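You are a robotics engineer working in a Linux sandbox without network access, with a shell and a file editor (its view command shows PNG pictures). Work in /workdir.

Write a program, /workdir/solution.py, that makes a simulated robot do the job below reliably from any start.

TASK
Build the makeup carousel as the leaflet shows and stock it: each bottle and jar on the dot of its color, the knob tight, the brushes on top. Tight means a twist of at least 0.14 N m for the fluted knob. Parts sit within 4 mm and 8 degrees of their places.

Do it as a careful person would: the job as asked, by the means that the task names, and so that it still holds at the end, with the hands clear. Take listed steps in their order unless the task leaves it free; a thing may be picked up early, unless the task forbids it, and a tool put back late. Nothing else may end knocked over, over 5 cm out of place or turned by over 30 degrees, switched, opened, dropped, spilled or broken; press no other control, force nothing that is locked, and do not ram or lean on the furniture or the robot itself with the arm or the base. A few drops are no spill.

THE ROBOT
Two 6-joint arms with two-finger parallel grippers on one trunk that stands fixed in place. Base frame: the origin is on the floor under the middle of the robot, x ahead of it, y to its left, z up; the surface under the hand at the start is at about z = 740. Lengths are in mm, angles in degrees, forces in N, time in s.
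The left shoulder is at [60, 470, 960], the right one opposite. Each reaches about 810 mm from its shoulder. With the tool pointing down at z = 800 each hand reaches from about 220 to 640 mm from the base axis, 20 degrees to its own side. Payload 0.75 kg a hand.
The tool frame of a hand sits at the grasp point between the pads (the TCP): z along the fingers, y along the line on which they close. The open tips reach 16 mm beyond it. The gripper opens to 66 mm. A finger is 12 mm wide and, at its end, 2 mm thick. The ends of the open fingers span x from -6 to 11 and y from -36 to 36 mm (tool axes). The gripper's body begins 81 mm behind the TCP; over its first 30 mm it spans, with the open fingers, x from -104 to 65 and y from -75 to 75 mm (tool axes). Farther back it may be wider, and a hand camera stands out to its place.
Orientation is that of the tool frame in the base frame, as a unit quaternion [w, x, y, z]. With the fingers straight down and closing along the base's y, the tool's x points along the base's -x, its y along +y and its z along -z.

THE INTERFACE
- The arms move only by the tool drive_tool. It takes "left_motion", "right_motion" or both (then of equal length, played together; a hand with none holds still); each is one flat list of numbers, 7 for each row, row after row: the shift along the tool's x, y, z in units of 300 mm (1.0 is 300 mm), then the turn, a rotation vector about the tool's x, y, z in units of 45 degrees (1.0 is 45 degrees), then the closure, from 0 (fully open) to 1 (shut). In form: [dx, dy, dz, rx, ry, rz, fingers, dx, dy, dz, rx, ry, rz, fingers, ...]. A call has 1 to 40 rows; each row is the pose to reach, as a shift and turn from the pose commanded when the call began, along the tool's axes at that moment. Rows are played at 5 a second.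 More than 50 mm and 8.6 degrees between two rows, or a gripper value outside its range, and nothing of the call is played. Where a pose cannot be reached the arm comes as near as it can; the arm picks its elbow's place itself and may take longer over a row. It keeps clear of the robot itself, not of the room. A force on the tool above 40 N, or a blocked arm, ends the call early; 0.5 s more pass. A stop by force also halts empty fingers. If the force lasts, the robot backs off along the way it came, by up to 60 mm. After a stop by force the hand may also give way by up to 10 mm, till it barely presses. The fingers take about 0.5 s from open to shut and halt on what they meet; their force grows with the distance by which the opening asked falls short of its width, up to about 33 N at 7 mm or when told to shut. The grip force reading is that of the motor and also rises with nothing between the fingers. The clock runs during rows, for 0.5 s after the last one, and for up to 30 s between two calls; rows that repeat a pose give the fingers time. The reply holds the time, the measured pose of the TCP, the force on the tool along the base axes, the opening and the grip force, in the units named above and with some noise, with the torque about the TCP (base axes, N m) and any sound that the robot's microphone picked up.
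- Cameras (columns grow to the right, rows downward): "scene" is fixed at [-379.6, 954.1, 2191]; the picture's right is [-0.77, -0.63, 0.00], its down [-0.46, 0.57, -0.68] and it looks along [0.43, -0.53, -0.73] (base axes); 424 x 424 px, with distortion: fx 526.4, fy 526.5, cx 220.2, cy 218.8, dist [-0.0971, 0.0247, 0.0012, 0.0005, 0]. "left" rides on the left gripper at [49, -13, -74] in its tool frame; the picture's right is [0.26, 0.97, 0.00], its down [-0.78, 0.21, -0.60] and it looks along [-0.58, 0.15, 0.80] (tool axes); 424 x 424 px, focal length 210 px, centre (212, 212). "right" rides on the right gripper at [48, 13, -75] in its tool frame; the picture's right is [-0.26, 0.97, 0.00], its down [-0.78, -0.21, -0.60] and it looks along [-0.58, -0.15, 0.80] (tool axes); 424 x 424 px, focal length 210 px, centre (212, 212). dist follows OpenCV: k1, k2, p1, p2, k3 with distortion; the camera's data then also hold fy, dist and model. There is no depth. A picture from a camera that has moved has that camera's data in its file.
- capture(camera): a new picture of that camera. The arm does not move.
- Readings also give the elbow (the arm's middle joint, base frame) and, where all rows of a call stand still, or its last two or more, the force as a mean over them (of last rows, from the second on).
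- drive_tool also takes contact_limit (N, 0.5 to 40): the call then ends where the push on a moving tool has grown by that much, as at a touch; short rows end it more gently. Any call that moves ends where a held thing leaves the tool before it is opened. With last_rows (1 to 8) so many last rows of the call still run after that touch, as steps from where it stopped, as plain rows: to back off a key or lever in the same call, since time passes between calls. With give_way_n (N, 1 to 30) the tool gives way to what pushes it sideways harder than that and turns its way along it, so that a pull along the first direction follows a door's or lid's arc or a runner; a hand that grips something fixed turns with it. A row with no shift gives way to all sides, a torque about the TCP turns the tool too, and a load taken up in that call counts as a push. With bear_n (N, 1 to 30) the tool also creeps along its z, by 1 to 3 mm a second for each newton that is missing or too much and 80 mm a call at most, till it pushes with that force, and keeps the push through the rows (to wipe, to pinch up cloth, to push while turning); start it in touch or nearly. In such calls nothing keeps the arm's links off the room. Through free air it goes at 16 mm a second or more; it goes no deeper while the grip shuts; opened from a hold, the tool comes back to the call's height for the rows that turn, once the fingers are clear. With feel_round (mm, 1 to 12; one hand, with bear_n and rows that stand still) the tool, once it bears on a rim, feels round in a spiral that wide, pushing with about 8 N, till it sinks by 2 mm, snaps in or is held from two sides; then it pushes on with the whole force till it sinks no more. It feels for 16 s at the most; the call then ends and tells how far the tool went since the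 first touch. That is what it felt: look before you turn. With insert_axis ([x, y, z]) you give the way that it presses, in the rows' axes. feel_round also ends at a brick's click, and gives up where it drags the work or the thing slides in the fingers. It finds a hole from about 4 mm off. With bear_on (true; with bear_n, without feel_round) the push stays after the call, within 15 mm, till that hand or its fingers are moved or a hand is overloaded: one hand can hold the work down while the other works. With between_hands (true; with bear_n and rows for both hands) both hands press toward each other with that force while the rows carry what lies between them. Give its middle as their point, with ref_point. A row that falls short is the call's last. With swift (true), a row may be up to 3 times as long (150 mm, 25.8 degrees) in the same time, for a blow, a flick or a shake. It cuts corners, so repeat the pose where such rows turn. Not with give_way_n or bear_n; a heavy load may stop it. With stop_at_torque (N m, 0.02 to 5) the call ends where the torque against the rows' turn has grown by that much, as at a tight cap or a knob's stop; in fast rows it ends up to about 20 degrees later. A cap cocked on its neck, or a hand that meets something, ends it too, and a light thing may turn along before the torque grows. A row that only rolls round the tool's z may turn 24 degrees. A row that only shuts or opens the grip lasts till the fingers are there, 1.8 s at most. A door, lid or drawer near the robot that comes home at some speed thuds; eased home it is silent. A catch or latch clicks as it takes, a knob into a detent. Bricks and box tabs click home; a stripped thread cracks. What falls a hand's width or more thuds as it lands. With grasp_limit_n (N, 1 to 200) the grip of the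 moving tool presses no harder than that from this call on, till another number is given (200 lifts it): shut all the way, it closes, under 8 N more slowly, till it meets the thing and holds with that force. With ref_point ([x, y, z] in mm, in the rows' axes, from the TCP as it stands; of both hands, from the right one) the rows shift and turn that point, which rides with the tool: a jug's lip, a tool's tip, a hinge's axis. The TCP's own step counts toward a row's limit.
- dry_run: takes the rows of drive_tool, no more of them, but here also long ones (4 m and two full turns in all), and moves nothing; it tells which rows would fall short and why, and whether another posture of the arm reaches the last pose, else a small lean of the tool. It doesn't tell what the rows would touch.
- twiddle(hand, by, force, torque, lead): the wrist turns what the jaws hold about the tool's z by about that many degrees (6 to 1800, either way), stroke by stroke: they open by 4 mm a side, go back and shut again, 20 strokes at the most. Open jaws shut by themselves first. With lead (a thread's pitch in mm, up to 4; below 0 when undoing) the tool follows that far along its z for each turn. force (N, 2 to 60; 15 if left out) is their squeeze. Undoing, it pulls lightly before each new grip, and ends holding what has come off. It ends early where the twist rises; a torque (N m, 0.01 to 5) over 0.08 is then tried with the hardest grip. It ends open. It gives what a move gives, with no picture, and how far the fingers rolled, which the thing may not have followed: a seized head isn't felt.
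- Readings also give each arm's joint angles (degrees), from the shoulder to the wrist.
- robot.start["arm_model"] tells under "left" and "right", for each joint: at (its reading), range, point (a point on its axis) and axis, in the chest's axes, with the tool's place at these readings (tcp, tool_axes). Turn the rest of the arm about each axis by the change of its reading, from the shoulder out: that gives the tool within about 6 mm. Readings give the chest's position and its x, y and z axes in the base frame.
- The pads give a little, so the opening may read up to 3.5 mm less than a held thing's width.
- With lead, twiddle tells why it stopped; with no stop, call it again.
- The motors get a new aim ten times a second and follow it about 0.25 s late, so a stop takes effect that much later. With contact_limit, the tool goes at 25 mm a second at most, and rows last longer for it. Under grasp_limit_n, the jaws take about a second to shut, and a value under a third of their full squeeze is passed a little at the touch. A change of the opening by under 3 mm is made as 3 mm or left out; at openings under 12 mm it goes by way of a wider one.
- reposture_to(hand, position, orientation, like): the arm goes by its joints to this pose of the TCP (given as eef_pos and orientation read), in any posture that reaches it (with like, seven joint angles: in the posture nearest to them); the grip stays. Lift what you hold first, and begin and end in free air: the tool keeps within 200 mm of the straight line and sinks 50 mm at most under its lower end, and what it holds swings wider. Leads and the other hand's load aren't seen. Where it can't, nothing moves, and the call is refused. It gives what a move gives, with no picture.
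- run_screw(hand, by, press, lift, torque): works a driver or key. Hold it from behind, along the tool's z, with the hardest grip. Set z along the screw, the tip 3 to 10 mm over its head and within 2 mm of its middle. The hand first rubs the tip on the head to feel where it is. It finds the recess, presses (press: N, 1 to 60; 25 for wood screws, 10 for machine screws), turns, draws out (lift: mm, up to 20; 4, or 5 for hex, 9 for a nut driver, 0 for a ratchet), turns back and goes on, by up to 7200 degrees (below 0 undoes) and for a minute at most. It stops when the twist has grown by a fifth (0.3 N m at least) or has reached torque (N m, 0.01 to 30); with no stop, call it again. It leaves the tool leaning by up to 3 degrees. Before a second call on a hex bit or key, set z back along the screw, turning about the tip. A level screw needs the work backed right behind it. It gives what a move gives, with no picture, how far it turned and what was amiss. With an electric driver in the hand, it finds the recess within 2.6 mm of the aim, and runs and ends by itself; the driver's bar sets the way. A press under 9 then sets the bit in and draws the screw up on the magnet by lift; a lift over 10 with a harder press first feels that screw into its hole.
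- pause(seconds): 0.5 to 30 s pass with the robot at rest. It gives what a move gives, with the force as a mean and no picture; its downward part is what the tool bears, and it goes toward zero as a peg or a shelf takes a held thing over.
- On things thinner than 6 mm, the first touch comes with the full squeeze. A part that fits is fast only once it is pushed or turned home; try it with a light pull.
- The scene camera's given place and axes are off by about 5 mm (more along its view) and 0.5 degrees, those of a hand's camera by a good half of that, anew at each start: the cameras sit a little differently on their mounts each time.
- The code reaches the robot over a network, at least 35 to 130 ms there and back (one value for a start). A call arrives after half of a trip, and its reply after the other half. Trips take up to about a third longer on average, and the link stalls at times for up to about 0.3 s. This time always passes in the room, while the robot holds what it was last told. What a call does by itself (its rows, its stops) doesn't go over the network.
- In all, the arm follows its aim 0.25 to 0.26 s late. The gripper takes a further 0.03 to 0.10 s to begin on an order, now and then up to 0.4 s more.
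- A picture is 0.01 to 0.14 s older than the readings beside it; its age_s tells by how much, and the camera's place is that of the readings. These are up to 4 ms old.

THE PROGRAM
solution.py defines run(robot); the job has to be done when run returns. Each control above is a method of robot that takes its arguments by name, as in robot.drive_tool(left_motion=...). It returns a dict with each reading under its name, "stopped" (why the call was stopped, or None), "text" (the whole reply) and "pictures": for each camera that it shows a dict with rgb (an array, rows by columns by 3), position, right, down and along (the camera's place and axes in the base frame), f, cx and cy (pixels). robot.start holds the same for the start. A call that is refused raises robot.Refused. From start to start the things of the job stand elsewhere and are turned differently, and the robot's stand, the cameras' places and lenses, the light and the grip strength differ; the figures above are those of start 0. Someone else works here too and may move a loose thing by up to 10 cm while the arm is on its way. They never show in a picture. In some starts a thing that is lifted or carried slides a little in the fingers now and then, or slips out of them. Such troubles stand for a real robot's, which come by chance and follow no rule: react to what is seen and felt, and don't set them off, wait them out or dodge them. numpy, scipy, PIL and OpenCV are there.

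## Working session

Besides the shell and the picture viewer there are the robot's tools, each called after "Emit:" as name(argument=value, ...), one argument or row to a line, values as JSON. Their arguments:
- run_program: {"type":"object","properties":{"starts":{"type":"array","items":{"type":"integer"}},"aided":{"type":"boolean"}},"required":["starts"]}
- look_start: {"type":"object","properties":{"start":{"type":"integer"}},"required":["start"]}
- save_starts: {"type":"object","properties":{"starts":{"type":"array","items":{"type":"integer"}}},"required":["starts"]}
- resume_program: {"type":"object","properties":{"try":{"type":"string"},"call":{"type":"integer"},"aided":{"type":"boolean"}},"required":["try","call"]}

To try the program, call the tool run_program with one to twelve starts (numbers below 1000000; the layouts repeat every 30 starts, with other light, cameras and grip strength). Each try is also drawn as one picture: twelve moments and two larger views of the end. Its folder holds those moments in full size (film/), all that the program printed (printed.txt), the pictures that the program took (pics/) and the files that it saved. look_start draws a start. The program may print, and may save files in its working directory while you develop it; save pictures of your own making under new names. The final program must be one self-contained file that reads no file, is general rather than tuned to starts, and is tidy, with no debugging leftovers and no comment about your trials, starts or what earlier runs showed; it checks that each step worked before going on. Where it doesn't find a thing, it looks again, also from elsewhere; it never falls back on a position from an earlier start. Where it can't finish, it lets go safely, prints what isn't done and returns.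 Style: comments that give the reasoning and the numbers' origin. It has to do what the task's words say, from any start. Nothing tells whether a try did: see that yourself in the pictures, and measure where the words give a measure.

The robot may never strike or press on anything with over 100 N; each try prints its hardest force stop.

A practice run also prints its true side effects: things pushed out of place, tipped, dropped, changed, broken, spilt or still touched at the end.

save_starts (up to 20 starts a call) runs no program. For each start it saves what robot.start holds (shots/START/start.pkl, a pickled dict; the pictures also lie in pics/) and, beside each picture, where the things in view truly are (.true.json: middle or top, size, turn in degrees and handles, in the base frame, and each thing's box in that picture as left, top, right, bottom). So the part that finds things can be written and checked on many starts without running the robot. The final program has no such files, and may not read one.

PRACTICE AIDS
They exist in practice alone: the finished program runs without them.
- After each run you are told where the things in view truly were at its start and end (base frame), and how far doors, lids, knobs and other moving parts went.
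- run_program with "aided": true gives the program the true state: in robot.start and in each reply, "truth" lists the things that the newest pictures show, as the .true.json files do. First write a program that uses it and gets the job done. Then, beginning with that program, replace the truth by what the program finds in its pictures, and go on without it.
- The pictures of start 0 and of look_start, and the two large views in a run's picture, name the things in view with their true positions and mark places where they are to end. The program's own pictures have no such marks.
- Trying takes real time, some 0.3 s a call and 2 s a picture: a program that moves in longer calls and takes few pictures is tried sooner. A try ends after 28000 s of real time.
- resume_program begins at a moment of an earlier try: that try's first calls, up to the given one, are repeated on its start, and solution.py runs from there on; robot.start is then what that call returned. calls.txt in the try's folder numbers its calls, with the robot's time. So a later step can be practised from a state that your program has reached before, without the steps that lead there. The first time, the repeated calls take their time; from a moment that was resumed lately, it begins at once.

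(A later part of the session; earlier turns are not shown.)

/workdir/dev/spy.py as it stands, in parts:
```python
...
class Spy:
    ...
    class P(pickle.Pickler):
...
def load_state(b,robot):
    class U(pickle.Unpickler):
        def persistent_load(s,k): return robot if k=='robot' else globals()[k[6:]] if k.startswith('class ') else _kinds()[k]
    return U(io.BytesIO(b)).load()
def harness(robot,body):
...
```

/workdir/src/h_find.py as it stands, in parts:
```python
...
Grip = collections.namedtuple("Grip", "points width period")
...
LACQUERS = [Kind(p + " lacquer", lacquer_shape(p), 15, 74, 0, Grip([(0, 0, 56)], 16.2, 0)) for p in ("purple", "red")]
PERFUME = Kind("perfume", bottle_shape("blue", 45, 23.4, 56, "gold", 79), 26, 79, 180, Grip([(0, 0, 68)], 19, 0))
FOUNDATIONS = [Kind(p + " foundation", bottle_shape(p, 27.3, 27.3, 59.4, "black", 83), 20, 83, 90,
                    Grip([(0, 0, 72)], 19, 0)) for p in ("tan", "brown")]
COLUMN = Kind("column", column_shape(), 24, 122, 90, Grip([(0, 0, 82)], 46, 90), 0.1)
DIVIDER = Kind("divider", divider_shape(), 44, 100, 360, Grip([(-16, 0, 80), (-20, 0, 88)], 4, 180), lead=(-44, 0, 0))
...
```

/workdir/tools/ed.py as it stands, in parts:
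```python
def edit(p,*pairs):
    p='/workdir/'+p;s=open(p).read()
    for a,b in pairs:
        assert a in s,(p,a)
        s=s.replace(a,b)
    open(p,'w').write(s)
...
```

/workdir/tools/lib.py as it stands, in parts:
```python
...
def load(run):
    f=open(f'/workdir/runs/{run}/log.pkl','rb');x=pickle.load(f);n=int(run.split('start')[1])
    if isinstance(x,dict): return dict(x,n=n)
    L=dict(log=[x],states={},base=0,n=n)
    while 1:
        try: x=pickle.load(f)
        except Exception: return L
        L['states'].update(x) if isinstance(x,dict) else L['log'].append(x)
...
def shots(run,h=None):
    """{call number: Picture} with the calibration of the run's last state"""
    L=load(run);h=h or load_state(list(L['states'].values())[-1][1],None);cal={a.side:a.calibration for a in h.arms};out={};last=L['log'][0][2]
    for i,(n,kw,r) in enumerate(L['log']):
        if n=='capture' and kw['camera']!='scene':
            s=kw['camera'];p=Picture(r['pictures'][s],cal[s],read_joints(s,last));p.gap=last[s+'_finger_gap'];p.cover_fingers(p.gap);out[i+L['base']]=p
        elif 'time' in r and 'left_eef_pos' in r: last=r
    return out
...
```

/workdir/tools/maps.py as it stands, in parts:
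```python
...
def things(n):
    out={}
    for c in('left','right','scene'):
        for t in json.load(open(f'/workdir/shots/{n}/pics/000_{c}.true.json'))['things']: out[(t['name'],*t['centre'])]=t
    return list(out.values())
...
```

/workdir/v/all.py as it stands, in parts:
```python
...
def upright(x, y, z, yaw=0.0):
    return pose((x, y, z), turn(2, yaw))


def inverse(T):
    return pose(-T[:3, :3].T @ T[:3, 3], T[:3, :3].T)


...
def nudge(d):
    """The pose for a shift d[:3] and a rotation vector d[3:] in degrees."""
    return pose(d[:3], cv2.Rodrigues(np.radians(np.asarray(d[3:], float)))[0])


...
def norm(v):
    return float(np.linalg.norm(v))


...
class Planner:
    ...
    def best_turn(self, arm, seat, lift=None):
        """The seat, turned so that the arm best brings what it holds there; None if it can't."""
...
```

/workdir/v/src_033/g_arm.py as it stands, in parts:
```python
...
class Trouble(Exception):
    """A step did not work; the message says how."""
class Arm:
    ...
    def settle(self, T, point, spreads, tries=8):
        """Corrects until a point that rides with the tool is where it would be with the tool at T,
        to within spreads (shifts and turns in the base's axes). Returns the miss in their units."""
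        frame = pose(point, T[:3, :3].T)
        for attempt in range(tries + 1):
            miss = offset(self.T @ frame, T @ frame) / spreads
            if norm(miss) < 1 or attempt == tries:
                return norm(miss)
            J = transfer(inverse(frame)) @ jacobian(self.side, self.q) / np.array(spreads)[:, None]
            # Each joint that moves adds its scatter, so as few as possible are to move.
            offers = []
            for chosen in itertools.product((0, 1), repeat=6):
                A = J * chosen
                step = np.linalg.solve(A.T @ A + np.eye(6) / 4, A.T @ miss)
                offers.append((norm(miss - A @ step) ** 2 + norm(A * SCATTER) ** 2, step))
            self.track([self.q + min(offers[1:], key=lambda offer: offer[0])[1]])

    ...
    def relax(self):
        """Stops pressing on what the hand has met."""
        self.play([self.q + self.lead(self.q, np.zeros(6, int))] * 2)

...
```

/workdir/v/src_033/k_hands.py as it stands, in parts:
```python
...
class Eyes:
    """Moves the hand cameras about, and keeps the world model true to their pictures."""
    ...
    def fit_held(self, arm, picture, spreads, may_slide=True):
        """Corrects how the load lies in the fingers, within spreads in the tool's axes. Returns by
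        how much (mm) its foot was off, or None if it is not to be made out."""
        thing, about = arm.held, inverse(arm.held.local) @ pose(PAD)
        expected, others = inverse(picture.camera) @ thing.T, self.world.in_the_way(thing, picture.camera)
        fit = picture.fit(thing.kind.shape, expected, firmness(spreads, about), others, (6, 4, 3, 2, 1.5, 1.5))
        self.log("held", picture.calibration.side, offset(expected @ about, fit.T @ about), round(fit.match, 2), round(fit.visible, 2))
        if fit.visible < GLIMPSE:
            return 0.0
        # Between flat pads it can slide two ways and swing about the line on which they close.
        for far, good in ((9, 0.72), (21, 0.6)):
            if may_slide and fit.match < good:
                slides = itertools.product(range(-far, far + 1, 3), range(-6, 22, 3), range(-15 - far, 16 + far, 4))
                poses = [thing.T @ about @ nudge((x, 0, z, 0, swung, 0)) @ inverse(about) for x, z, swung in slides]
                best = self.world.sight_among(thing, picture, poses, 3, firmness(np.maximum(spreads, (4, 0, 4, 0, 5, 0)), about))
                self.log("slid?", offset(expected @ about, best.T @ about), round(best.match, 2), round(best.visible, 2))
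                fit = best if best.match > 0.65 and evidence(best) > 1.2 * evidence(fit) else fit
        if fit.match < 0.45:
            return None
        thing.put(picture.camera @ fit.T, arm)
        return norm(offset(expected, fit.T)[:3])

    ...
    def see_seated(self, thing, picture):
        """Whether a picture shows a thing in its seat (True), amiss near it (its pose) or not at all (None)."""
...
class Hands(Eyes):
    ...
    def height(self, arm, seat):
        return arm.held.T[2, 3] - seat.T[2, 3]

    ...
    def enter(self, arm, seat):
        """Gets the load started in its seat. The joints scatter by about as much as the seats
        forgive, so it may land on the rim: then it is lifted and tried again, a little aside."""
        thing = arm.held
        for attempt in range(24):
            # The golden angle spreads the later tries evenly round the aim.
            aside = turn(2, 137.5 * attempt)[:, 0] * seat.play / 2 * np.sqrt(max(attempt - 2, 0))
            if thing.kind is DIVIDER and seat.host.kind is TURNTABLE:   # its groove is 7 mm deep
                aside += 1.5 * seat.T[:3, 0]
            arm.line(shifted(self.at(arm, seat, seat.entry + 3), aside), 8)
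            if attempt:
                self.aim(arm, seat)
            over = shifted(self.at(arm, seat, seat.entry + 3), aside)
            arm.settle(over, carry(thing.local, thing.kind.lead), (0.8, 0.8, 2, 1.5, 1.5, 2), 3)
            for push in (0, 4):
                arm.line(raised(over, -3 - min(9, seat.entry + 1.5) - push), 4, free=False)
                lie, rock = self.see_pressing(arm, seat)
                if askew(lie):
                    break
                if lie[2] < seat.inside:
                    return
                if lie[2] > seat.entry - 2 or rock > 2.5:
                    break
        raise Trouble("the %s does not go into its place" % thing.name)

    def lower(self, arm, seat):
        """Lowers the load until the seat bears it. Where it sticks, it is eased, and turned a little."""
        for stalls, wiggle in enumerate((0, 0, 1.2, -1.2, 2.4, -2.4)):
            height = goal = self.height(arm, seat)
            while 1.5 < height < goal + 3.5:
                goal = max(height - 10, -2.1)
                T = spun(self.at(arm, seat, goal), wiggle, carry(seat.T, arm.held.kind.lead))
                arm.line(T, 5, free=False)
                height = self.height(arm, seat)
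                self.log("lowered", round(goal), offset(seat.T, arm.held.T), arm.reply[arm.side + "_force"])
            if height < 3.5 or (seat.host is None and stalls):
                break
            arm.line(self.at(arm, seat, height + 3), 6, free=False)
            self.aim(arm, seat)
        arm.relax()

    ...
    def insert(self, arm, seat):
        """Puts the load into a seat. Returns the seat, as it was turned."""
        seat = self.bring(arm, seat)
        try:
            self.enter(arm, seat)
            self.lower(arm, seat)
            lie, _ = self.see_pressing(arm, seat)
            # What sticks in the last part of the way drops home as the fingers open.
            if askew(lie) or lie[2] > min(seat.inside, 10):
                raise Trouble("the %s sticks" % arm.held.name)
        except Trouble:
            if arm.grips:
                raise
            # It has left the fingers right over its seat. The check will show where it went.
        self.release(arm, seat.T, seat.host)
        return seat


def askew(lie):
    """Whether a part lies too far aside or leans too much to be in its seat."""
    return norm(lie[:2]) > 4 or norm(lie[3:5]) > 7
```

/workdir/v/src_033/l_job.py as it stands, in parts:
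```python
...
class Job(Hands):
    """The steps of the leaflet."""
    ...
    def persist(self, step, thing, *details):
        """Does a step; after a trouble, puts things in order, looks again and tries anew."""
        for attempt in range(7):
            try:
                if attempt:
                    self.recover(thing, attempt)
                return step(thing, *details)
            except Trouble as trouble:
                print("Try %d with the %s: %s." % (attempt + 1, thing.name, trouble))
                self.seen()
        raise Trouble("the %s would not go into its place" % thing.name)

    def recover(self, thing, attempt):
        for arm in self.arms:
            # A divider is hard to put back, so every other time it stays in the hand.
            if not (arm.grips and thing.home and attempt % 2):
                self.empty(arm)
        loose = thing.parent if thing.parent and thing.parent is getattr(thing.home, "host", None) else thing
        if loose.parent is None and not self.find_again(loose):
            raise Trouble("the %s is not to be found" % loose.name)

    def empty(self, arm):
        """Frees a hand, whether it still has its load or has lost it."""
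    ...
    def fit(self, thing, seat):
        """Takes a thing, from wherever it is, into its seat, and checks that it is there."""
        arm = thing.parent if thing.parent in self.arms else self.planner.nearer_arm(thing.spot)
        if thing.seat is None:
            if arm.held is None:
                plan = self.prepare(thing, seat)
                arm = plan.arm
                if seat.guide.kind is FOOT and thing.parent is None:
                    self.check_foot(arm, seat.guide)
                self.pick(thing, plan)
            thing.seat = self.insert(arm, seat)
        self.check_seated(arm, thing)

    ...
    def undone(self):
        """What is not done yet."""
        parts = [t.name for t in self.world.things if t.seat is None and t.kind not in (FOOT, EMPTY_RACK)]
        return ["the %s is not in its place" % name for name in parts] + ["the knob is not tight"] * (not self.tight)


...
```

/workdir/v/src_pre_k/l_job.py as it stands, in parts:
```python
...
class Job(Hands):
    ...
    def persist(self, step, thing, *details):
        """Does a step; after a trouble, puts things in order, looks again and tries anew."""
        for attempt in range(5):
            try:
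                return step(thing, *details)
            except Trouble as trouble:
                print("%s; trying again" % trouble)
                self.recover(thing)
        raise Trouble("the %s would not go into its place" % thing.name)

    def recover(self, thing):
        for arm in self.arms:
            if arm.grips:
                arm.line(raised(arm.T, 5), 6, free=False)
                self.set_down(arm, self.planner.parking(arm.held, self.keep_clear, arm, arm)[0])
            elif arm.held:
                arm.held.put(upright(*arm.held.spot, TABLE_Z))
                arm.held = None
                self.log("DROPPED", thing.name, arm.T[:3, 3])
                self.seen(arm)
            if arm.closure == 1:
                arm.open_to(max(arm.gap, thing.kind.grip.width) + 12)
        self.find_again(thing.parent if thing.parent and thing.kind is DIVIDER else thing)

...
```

View /workdir/v/a.png

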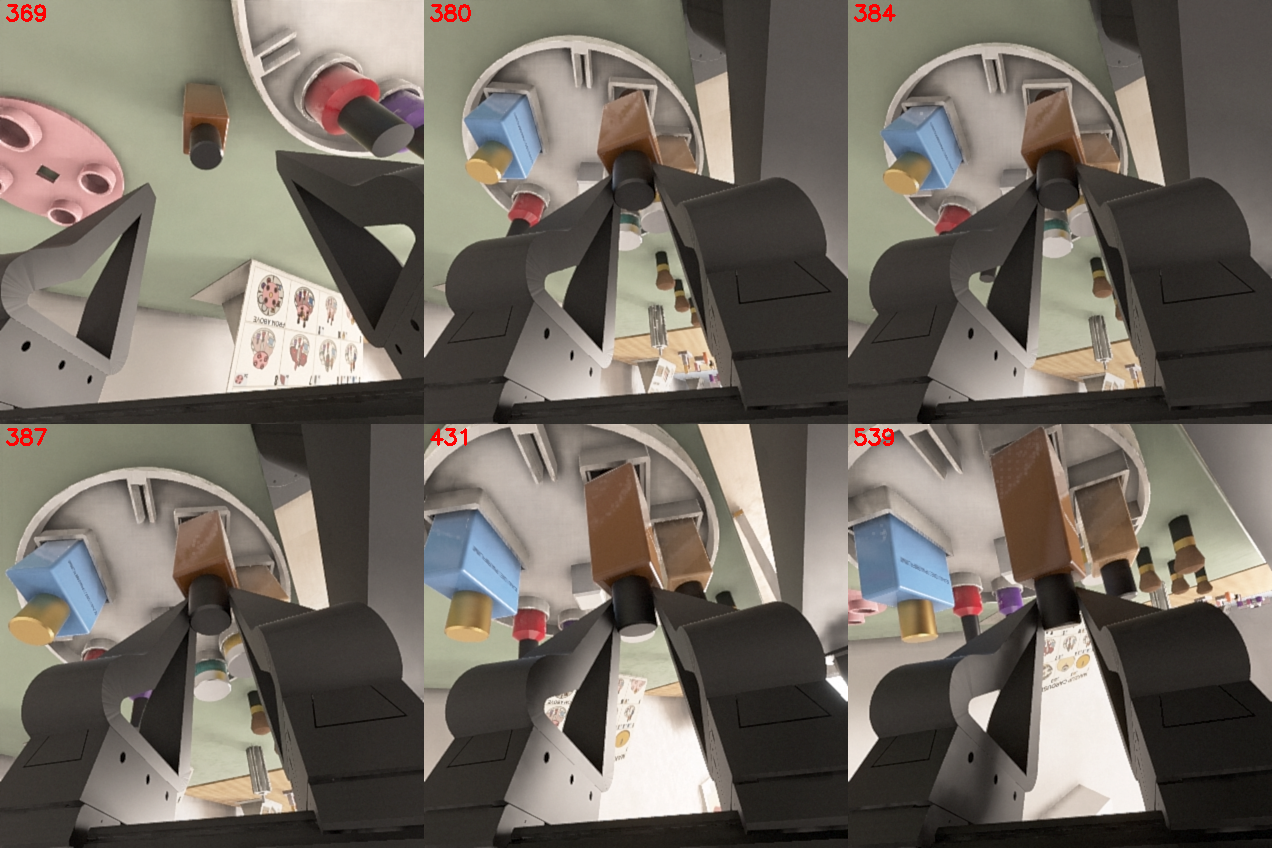

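```bash
cd /workdir; python3 - <<'E'
import sys;sys.path.insert(0,'tools')
from ed import *
edit('src/h_find.py',("Grip([(0, 0, 68)], 19, 0)","Grip([(0, 0, 71)], 19, 0)"),("Grip([(0, 0, 72)], 19, 0)","Grip([(0, 0, 75)], 19, 0)"))
edit('src/g_arm.py',("""            if norm(miss) < 1 or attempt == tries:
                return norm(miss)
""","""            if attempt and miss[2] * spreads[2] < -5:   # five times the scatter of a move
                self.relax()
                raise Trouble("the %s hand has come down on something" % self.side)
            if norm(miss) < 1 or attempt == tries:
                return
"""),(" Returns the miss in their units.",""))
edit('src/k_hands.py',
("""                poses = [thing.T @ about @ nudge((x, 0, z, 0, swung, 0)) @ inverse(about) for x, z, swung in slides]
""","""                poses = [thing.T @ about @ nudge((x, 0, z, 0, swung, 0)) @ inverse(about) for x, z, swung in slides]
                if not thing.kind.grip.period:   # held by a round cap, it can also twist
                    poses += [thing.T @ upright(0, 0, 0, by) for by in range(-42, 45, 6)]
"""),
("        for attempt in range(24):\n            # The golden","        for attempt in range(14):\n            # The golden"),
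("                if askew(lie):\n                    break\n","                if askew(lie, seat):\n                    break\n"),
("""            height = goal = self.height(arm, seat)
            while 1.5 < height < goal + 3.5:
                goal = max(height - 10, -2.1)
""","""            height, before = self.height(arm, seat), np.inf
            while 1.5 < height < before - 4:
                before, goal = height, max(height - 10, -2.1)
"""),
("if askew(lie) or lie[2] > min(seat.inside, 10):","if lie[2] > min(seat.inside, 10) or (lie[2] > 3.5 and askew(lie, seat)):"),
('''def askew(lie):
    """Whether a part lies too far aside or leans too much to be in its seat."""
    return norm(lie[:2]) > 4 or norm(lie[3:5]) > 7''','''def askew(lie, seat):
    """Whether a part lies too far aside or leans too much to be in its seat. The taller that is, the
    more an error of a degree or two in the carousel's lean adds to the measure."""
    return norm(lie[:2]) > 4 + seat.entry / 35 or norm(lie[3:5]) > 7'''))
edit('src/l_job.py',
("""            # A divider is hard to put back, so every other time it stays in the hand.
            if not (arm.grips and thing.home and attempt % 2):
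""","""            if not (arm.grips and arm.held is thing and thing.home):   # a divider is hard to put back
"""),
("def recover(self, thing, attempt):","def recover(self, thing):"),("self.recover(thing, attempt)","self.recover(thing)"),
("""        if thing.seat is None:
            if arm.held is None:
""","""        if thing.seat is None:
            if arm.held and not self.planner.best_turn(arm, seat):
                self.empty(arm)
            if arm.held is None:
"""))
E
grep -n "settle(" src/*.py
cat > v/d6.py <<'E'
import sys;sys.path.insert(0,'/workdir/tools')
from lib import *
Eyes.log=lambda s,*a:print('   ',*a) if a[0]=='after' else 0
for s in (12,24,1,34,15):
    run=f'033_start{s}';L=load(run);P=shots(run)
    seen=set()
    for k,(n,b) in L['states'].items():
        if not k.startswith('divider'): continue
        h=load_state(b,None);d=[i for i,t in enumerate(h.world.things) if t.kind is DIVIDER and t.seat and i not in seen][0];seen.add(d)
        caps=sorted(i for i in P if i<=n)
        for c in caps[-1:] if (s,k)!=(12,'divider1') else caps[-30:]:
            p=P[c];a=[a for a in h.arms if a.side==p.calibration.side][0]
            if (s,k)==(12,'divider1') and not 650<c<690: continue
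            if a.skew is not None: p.skew=a.skew
            print(s,k,c,a.side);print('   ',h.see_seated(h.world.things[d],p) is True)
E
python3 v/d6.py | paste -s -d' ' | sed 's/ \([0-9]* divider\)/\n\1/g'
```

```text
src/g_arm.py:127:    def settle(self, T, point, spreads, tries=8):
src/k_hands.py:247:        arm.settle(T, PAD, (1.2, 1.2, 1.3, 2, 2, 2), 4)
src/k_hands.py:302:            arm.settle(over, carry(thing.local, thing.kind.lead), (0.8, 0.8, 2, 1.5, 1.5, 2), 3)
src/l_job.py:197:            arm.settle(divider.T @ grasp, PAD, (2, 2, 3, 3, 3, 3), 2)
src/l_job.py:255:                    arm.settle(on_knob(0), PAD * (0, 0, 1), (1.7, 1.7, 3, 1.5, 1.5, 10), 3)
12 divider1 657 right     False
12 divider1 658 left     after [-0.54  0.33 -0.1   0.58 -0.42 -2.42] 0.72 0.24     True
12 divider1 661 left     after [-0.21  0.11  0.38  0.27 -0.42 -3.03] 0.93 0.24     True
12 divider1 666 right     False
12 divider1 669 right     False
12 divider1 671 right     False
12 divider1 673 right     False
12 divider1 675 right     after [ 0.93  0.23  0.88 -0.07  0.05  0.76] 0.97 0.32     True
12 divider1 678 right     after [ 0.39  0.24  1.63  0.42 -0.54 -0.3 ] 0.98 0.33     True
12 divider1 682 left     after [-0.  0.  0.  0.  0. -0.] 0.0 0.0     False
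12 divider1 685 left     after [-0.    0.15  3.31 -0.   -0.04  0.49] 1.0 0.07     False
12 divider1 687 left     after [-0.05  0.21  1.62 -0.28 -0.45  0.05] 0.94 0.27     True
12 divider2 767 left     after [ 1.02  0.44 -0.35 -0.33  0.49 -1.57] 0.9 0.25     True
12 divider3 816 right     after [-0.51  0.15  0.95  0.23 -0.32 -0.75] 0.72 0.41     True
12 divider4 853 left     after [ 0.23 -0.03  0.6   0.1  -0.23  0.06] 0.8 0.26     True
24 divider1 462 left     after [-0.11  0.27  0.22  0.2   0.03  0.87] 0.94 0.24     True
24 divider2 519 left     after [ 0.88 -0.1   1.51  0.57  0.18  0.02] 1.0 0.27     True
24 divider3 583 right     after [ 0.13 -0.48  0.25 -0.45  0.37 -0.48] 0.94 0.31     True
24 divider4 632 left     after [ 0.21 -0.03  0.44 -0.25  0.11  0.73] 0.89 0.24     True
1 divider1 468 left     after [-0.59  0.26  0.43  0.11 -0.06 -1.31] 0.91 0.26     True
1 divider2 518 left     after [ 0.65  0.22 -0.07  0.    0.46  1.46] 0.98 0.23     True
1 divider3 695 left     after [ 0.38 -0.03  1.52 -0.6  -0.07  0.21] 0.85 0.28     True
1 divider4 778 left     after [ 0.21 -0.03  0.54  0.32 -0.17 -1.5 ] 0.82 0.27     True
34 divider1 453 left     after [ 0.94  0.01  0.13 -0.04  0.5   0.44] 0.97 0.25     True
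34 divider2 495 left     after [-0.59  0.16  0.23  0.32 -0.33 -0.01] 0.95 0.26     True
15 divider1 504 left     after [-0.15  0.5   0.56  0.48  0.15  0.83] 0.88 0.26     True
15 divider2 550 left     after [0.91 0.03 1.93 0.95 0.22 0.32] 0.85 0.28     True
15 divider3 590 left     after [ 0.62  0.28  0.3  -0.16 -0.12  1.11] 0.7 0.24     True
```

```bash
cd /workdir; cat tools/rs.py | head -40; for s in 12 24 1; do awk '/MARK knob1/{f=1} /MARK tight1/{f=0} f' runs/033_start$s/log.txt | grep -E "friction|knob|twist|brace" | awk '{printf "%s ", ($2=="twist")? $3":"$4 : "\n"$0}' | cut -c1-400 | (head -4; echo ...; tail -4); echo; done
```

```text
"""replays the survey of a logged run offline; caches the Job"""
from lib import *
import os
RUNS={int(r.split('start')[1]):r for r in ['025_start3','024_start7','027_start5']+[os.path.basename(p) for p in sorted(glob.glob('/workdir/runs/02[89]*')+glob.glob('/workdir/runs/030*'))]}
class Replay:
    Refused=KeyError
    def __init__(s,L): s.log=L['log'];s.start=s.log[0][2];s.i=0
    def capture(s,camera):
        s.i=next(i for i in range(s.i+1,len(s.log)) if s.log[i][0]=='capture');return s.log[s.i][2]
    def drive_tool(s,**kw):
        nxt=next((i for i in range(s.i+1,len(s.log)) if s.log[i][0]=='capture'),len(s.log))
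        side='left' if 'left_motion' in kw else 'right'
        ok=[i for i in range(s.i+1,nxt) if side+'_motion' in s.log[i][1]]
        return s.log[ok[-1]][2] if ok else s.log[max(i for i in range(s.i+1) if s.log[i][0]!='capture')][2]
Eyes.log=lambda s,*a:None
Eyes.mark=lambda s,*a:None
def replay(run):
    L=load(run);h=Job(Replay(L));P=[];tour=h.tour
    h.tour=lambda arm,a=0:(P.extend(tour(arm)),P[-9:])[1]
    try: h.survey(0);err=''
    except Trouble as e: err=str(e)
    del h.tour
    return h,P,L,err
NAMES={'foot':'carousel foot','ring':'glide ring','turntable':'big turntable','deck':'top deck','column':'grooved column','perfume':'perfume bottle','jar':'balm jar','lacquer':'nail lacquer','foundation':'foundation bottle','brush':'kabuki brush','divider':'divider'}
def compare(h,L):
    tr=[]
    for n,kw,r in L['log'][:49]: tr+=r.get('truth') or []
    A=[];B=[];N=[];un=[]
    for t in h.world.things:
        c=[x for x in tr if x['name']==NAMES.get(t.name.split()[-1])]
        if c:
            b=min(c,key=lambda x:norm(x['centre'][:2]-t.spot))
            if norm(b['centre'][:2]-t.spot)<30: A.append(t.spot);B.append(b['centre'][:2]);N.append((t,b));continue
        if t.kind not in(EMPTY_RACK,KNOB): un.append((t.name,t.spot.round()))
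    A=np.array(A);B=np.array(B);a=A-A.mean(0);b=B-B.mean(0);th=np.degrees(np.arctan2((a[:,0]*b[:,1]-a[:,1]*b[:,0]).sum(),(a*b).sum()));res=np.linalg.norm(a@turn(2,th)[:2,:2].T-b,axis=1)
    yaw=[(t.name,round(wrap(yaw_of(t.T)+th-b['yaw'],min(t.kind.period,90)))) for t,b in N if t.kind.period]
    return 'shift',(B-A).mean(0),round(th,1),'max',res.max().round(1),N[res.argmax()][0].name,'yaw',[y for y in yaw if abs(y[1])>2],un
if __name__=='__main__':
    for n in map(int,sys.argv[1:]):
        t0=time.time();h,P,L,err=replay(RUNS.get(n) or os.path.basename(glob.glob('/workdir/runs/*_start%d'%n)[-1]));print(n,err,*compare(h,L),round(time.time()-t0),flush=True)

899 MARK knob1 2433 207 249 
910 brace 2.7 50.0 
921 friction 0.032 
...


704 MARK knob1 1530 78 258 
713 brace 2.9 45.0 
724 friction 0.039 
...


897 MARK knob1 2640 114 249 
906 brace 2.7 35.0 
917 friction 0.047 
...
```

```bash
cd /workdir; (cd tools; python3 rs.py $(seq 0 14) > ../v/rs_a.txt 2>&1 &  python3 rs.py $(seq 15 29) > ../v/rs_b.txt 2>&1 &) ; for s in 12 24 1; do awk '/MARK knob1/{f=1} /MARK tight1/{f=0} f' runs/033_start$s/log.txt | awk '$2=="twist"{printf "%s ",$4} $2=="knob"{print "| knob",$3,$4,$5}' | cut -c1-200; echo; done
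```

```text
| knob 6.3 0.9 0.9
0.03 0.08 0.01 0.05 0.05 0.03 0.03 0.06 | knob 5.3 0.95 0.3
0.02 0.03 0.02 0.03 0.03 0.06 0.04 | knob 4.7 0.94 0.4
0.02 0.01 0.01 0.05 0.02 0.07 0.06 0.03 | knob 3.5 0.94 0.4
0.02 0.04 0.04 0.03 0.05 0.04 0.02 | knob 3.1 0.93 0.5
0.06 0.06 0.04 0.03 0.03 0.05 0.02 | knob 2.2 0.92 0.4
0.07 0.01 0.06 0.01 0.05 0.06 0.06 0.04 0.05 0.03 0.03 0.04 0.01 0.03 0.07 0.07 0.01 0.03 0.07 0.03 0.02 -0.01 0.06 0.03 0.05 0.0 | knob 1.0 0.92 0.6
0.04 0.03 0.05 0.05 0.03 0.02 0.03 0.08 0.05 0.03 0.04 0.05 0.04 0.04 0.06 -0.01 0.06 0.02 0.01 0.04 0.03 0.01 0.05 0.0 0.0 0.03 | knob -0.4 0.95 0.4
0.03 0.09 0.16 0.18 0.22 0.29 | knob -0.0 0.93 0.3

| knob 5.6 0.89 0.8
0.03 0.05 0.02 0.02 -0.0 0.03 0.05 | knob 5.6 0.97 0.4
0.02 0.04 0.0 0.08 0.05 0.03 0.02 0.03 | knob 4.3 0.94 0.4
0.03 -0.01 0.05 0.02 0.04 0.03 0.0 | knob 3.5 0.94 0.5
0.0 0.03 0.04 0.05 0.02 0.05 0.02 | knob 2.5 0.97 0.2
0.03 0.03 0.02 0.04 0.01 0.0 -0.0 0.05 0.02 0.04 0.04 0.07 0.06 0.06 0.05 0.05 0.06 0.03 0.07 0.02 0.03 0.01 0.07 0.01 0.03 0.06 | knob 1.1 0.94 0.2
0.01 0.0 0.02 0.05 0.04 0.02 0.03 0.05 0.01 0.01 0.06 0.03 0.0 0.03 0.02 0.02 -0.01 0.02 0.01 0.05 0.05 0.06 0.0 0.01 0.02 | knob 0.5 0.96 0.2
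0.02 0.08 0.01 0.04 0.02 0.02 0.02 0.03 0.04 0.04 0.0 0.07 0.03 0.03 0.01 0.06 0.02 -0.0 0.03 0.02 0.03 0.01 0.04 0.05 0.05 0.05 | knob -0.5 0.95 0.4
0.04 0.07 0.22 0.23 | knob -0.8 0.98 0.4

| knob 6.6 0.92 0.8
0.05 0.03 0.02 0.03 0.05 0.05 0.01 | knob 5.5 0.97 0.3
0.02 0.06 0.05 0.02 0.06 0.02 0.05 | knob 4.5 0.97 0.4
0.05 0.02 0.02 0.03 0.04 0.07 0.06 0.03 | knob 3.3 0.97 0.3
0.05 0.02 0.01 0.02 0.03 0.04 0.07 | knob 2.6 1.0 0.2
0.01 0.03 0.05 0.06 0.01 0.02 0.03 | knob 1.1 0.98 0.3
0.07 0.05 0.03 0.02 0.04 0.05 0.03 0.04 0.04 0.05 0.02 0.04 0.05 0.05 0.07 0.05 0.0 0.07 0.0 0.04 0.06 0.05 0.04 0.04 0.03 0.01 | knob 0.3 0.99 0.4
0.02 0.0 0.04 0.02 0.06 0.05 0.05 0.05 0.05 0.05 0.0 0.05 0.03 0.02 0.05 0.04 0.05 0.07 0.01 0.05 0.01 0.05 0.01 0.06 0.02 | knob -0.7 0.98 0.3
0.06 0.04 0.1 0.13 0.13 0.19 0.22 0.26 | knob -0.7 0.95 0.3
```

```bash
cd /workdir; sed -n 76,127p src/h_find.py; sed -n 146,200p src/h_find.py; cat dev/full.py; sleep 200; cat v/rs_a.txt v/rs_b.txt
```

```text
                shown = picture.shows(pixels)
                u, v = np.moveaxis(np.rint(pixels).astype(int) * shown[..., None], -1, 0)
                # A geometric mean over the paints, so that each of them has to be there.
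                alike = ((likeness(picture.tints[v, u], paint) * shown).sum(1) + 0.03) / (shown.sum(1) + 0.1)
                score[i] += share * np.log(np.maximum(alike, 0.01))
                cover[i] += share * shown.mean(1)
        return np.exp(score) * (cover > 0), np.clip(2 * cover - 1, 0, 1) * np.minimum(350 / distance, 1.5) ** 2

    def likely_spots(self, pictures, taken=(), count=1, last=(0, 0)):
        """The spots on the table, clear of the (spot, radius) that are taken, where the pictures
        together best show the part: (score, spot). Its last known spot is looked at first."""
        def agreement(spots, thinning):
            scores, weights = np.moveaxis([self.colour_score(p, spots, thinning) for p in pictures], 1, 0)
            return (scores * weights).sum(0) / (weights.sum(0) + 0.03 * len(pictures))

        def grid(middle, half, step):
            x, y = np.meshgrid(*(m + np.arange(-(h // step), h // step + 1) * step for m, h in zip(middle, half)))
            return np.c_[x.ravel(), y.ravel()]

        step = 4 + self.radius // 4
        spots = grid((455, 0), (305, 700), step)   # all that the arms reach of the table
        for at, radius in taken:
            spots = spots[np.linalg.norm(spots - at, axis=1) > self.radius + radius - 6]
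        rough, found = agreement(spots, 4), []
        seeds = [last] if np.linalg.norm(spots - last, axis=1).min() < step else []
        for _ in range(count):
            seeds.append(spots[rough.argmax()])
            rough[np.linalg.norm(spots - seeds[-1], axis=1) < 2 * self.radius] = -1
        for spot in seeds:
            for _ in range(3):   # uphill, until the best spot is no longer at the grid's border
                near = grid(spot, (step, step), step / 5)
                scores = agreement(near, 1)
                spot, moved = near[scores.argmax()], np.abs(near[scores.argmax()] - spot).max()
                if moved < 0.7 * step:
                    break
            if all(norm(spot - other) > step / 4 for _, other in found):
                found.append((scores.max(), spot))
        return sorted(found, key=lambda offer: -offer[0])


def lump(paint, radius, z0, z1):
    s = Shape()
    s.solid(paint, prism(polygon(radius), z0, z1))
    return s


def rack_proxy():
    s = lump("pink", 40, 30, 80)
    s.solid(None, prism(rectangle(104, 116), 0, 20))
    return s



def toppled(kind, paint, middle, height, rolls=(0,), slope=0):
    """How a part lies once it has fallen over. It is looked for by the paint that it has round the
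    point middle mm up its axis; that point is then height mm above the table. Returns a kind that
    stands for this patch of paint, and the part's poses in that kind's frame."""
    patch = Kind(kind.name, kind.shape, height, 2 * height, proxy=lump(paint, 0.9 * height, 0, 1.8 * height))
    return patch, [pose(UP * height, turn(1, 90 - slope) @ turn(2, roll)) @ pose(-UP * middle) for roll in rolls]


TOPPLED = {PERFUME: toppled(PERFUME, "blue", 28, 11.7, (90,)), COLUMN: toppled(COLUMN, "white", 51, 22.5, (0, 34, 56)),
           KNOB: toppled(KNOB, "gold", 24, 14.5), BRUSH: toppled(BRUSH, "bristle", 58, 16.6, slope=5),
           **{kind: toppled(kind, kind.name.split()[0], middle, height) for kinds, middle, height in
              ((JARS, 16, 20), (LACQUERS, 19, 15), (FOUNDATIONS, 30, 13.7)) for kind in kinds}}


# ----------------------------------------------------------------------------- the survey

LANDMARKS = [FOOT, TURNTABLE, DECK, PERFUME, *LACQUERS, FOUNDATIONS[0]]   # none is like anything else


def finger_sighting(pictures, gap):
    """Where the camera sits on its mount. The fingers are all that stays sharp in a mean picture."""
    first = pictures[0]
    mean = Picture(dict(first.data, rgb=np.mean([p.data["rgb"] for p in pictures], 0)), first.calibration, first.q)
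    fit = mean.fit(fingers_shape(gap), inverse(camera_mount(first.calibration.side)),
                   firmness(Calibration.SPREAD[12:]), reaches=(24, 16, 10, 6, 4, 3, 2, 1.5, 1.5))
    if fit.match < 0.7:
        raise Trouble("a hand camera does not show its fingers where they should be")
    return Sighting(first.calibration, first.q, None, fit)


def colour_sightings(pictures):
    """Rough bearings of the landmarks, picture by picture, for a first calibration."""
    sightings, places = [], {}
    for kind in LANDMARKS:
        found = [(*kind.likely_spots([p])[0], p) for p in pictures]
        scores, spots = np.array([f[0] for f in found]), np.array([f[1] for f in found])
        # Uncalibrated views of one thing lie up to some 60 mm apart.
        friends = (np.linalg.norm(spots[:, None] - spots, axis=2) < 60) & (scores > 0.5)
        group = np.flatnonzero(friends[(friends @ scores ** 4).argmax()])
        if len(group) < 2:
            continue
        places[kind] = upright(*spots[group].mean(0), TABLE_Z)
        for i in group:
            p = found[i][2]
            T = inverse(p.camera) @ upright(*spots[i], TABLE_Z)
            ray = unit(inverse(T)[:3, 3])
            info = np.zeros((6, 6))
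            info[:3, :3] = (np.eye(3) - 0.99 * np.outer(ray, ray)) / 4.0 ** 2
            sightings.append(Sighting(p.calibration, p.q, kind, Fit(T, info, 1.0, 1.0)))
    return sightings, places
_run=run
def run(robot): harness(robot,_run)
0  shift [-5.17 -3.61] -0.4 max 1.6 turntable yaw [] [('brush', array([260., 263.])), ('brush', array([259.,  82.])), ('brush', array([324., 402.])), ('brush', array([432., 422.]))] 26
1  shift [-1.15 -7.27] -1.3 max 0.7 tan foundation yaw [] [('brush', array([269., 341.])), ('brush', array([217., 619.])), ('brush', array([220., 482.])), ('brush', array([239., 132.]))] 29
2  shift [-6.91 -2.14] -0.5 max 1.5 column yaw [] [('brush', array([498., 226.])), ('brush', array([313., 418.])), ('brush', array([296., 149.])), ('brush', array([404., 201.]))] 23
3  shift [ 2.77 -0.98] -0.2 max 1.4 column yaw [] [('brush', array([227., 105.])), ('brush', array([388., 448.])), ('brush', array([309., 444.]))] 26
4  shift [-1.56 -3.73] -0.5 max 1.9 brush yaw [] [('brush', array([345., 500.])), ('brush', array([318., 259.])), ('brush', array([460., 477.]))] 22
5  shift [ 9.43 -0.36] -0.3 max 1.0 teal jar yaw [] [('brush', array([250., 586.])), ('brush', array([223., 442.])), ('brush', array([278., 330.]))] 24
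6  shift [-3.92  0.63] 0.0 max 0.8 teal jar yaw [] [('brush', array([309., 506.])), ('brush', array([265., 303.])), ('brush', array([242., 191.])), ('brush', array([253., 446.]))] 21
7  shift [0.38 0.01] 0.1 max 0.9 foot yaw [] [('brush', array([267., 529.])), ('brush', array([266., 290.])), ('brush', array([264.,  72.])), ('brush', array([390., 199.]))] 23
15  shift [-4.81 -5.56] -0.6 max 1.6 brush yaw [] [('brush', array([354., 558.])), ('brush', array([265., 414.]))] 28
16  shift [3.6  2.18] 0.4 max 1.9 teal jar yaw [] [('brush', array([267., 299.])), ('brush', array([245., 160.])), ('brush', array([381., 622.])), ('brush', array([258., 437.]))] 25
17  shift [ 3.57 -1.98] -0.2 max 1.5 turntable yaw [] [('brush', array([210., 376.])), ('brush', array([229., 648.])), ('brush', array([386., 306.])), ('brush', array([519., 200.]))] 26
18  shift [-1.94 -2.9 ] -0.2 max 0.8 foot yaw [] [('brush', array([343.,  88.])), ('brush', array([398., 560.])), ('brush', array([278., 456.]))] 23
19  shift [-1.34  1.41] -0.1 max 1.6 foot yaw [] [('brush', array([423., 563.])), ('brush', array([334., 452.]))] 23
20  shift [-4.08  0.07] -0.1 max 1.1 perfume yaw [] [('brush', array([289., 541.])), ('brush', array([332., 638.]))] 25
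21  shift [-3.28 -3.22] -0.6 max 1.1 foot yaw [] [('brush', array([295., 493.])), ('brush', array([308., 573.])), ('brush', array([410., 354.])), ('brush', array([296., 404.]))] 26
22  shift [1.91 1.04] 0.1 max 1.3 purple lacquer yaw [] [('brush', array([405., 265.])), ('brush', array([393., 624.])), ('brush', array([289., 313.])), ('brush', array([303., 407.]))] 25
```

```bash
cd /workdir; sleep 170; cat v/rs_a.txt v/rs_b.txt | cut -c1-70 | tail -30 | awk '$1>7 && $1<15 || $1>22'; python3 - <<'E'
import sys;sys.path.insert(0,'tools')
from ed import *
edit('src/l_job.py',
('''        """What is not done yet."""
''','''        """What is not done yet."""
        if self.world.table is None:
            return ["nothing is built"]
'''),
('''        except Trouble as trouble:
            print("Giving up: %s." % trouble)
''','''        except Exception as trouble:   # whatever it is, the hands still have to let go
            print("Giving up: %s." % trouble)
'''))
E
cat > dev/full.py <<'E'
def run(robot):
    def body(robot):
        job=Job(robot)
        for phase in (job.build,job.leave):
            try: phase()
            except Trouble as trouble: print("Giving up: %s."%trouble)
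        print("Not done: "+"; ".join(job.undone()) if job.undone() else "The carousel is built and stocked.")
    harness(robot,body)
E
pgrep -f rs.py; python3 tools/build.py full
```

```text
8  shift [-5.46 -3.29] -0.4 max 1.1 foot yaw [] [('brush', array([393.
9  shift [-2.6 -3. ] -0.4 max 0.9 turntable yaw [] [('brush', array([2
10  shift [-3.24 -1.83] 0.1 max 1.3 divider yaw [('brown foundation', 
11  shift [-3.48  2.13] 0.4 max 1.0 teal jar yaw [] [('brush', array([
12  shift [4.45 1.2 ] 0.4 max 1.8 turntable yaw [] [('brush', array([3
13  shift [ 1.35 -2.42] -0.4 max 1.1 red lacquer yaw [] [('brush', arr
14  shift [-5.2  3.7] 0.3 max 0.8 purple lacquer yaw [] [('brush', arr
23  shift [-2.95 -5.93] -0.9 max 1.7 column yaw [] [('brush', array([2
24  shift [-3.14 -0.6 ] 0.2 max 1.6 tan foundation yaw [('tan foundati
25  shift [2.94 1.91] 0.5 max 0.7 column yaw [] [('brush', array([237.
26  shift [-1.24 -3.98] -0.6 max 0.9 yellow jar yaw [] [('brush', arra
27  shift [ 7.8  -4.59] -0.6 max 0.6 yellow jar yaw [] [('brush', arra
28  shift [-2.61 -3.6 ] -0.3 max 1.2 turntable yaw [('deck', 4), ('bro
29  shift [5.82 2.83] 0.5 max 1.3 column yaw [('column', -3)] [('brush
2518 lines
```

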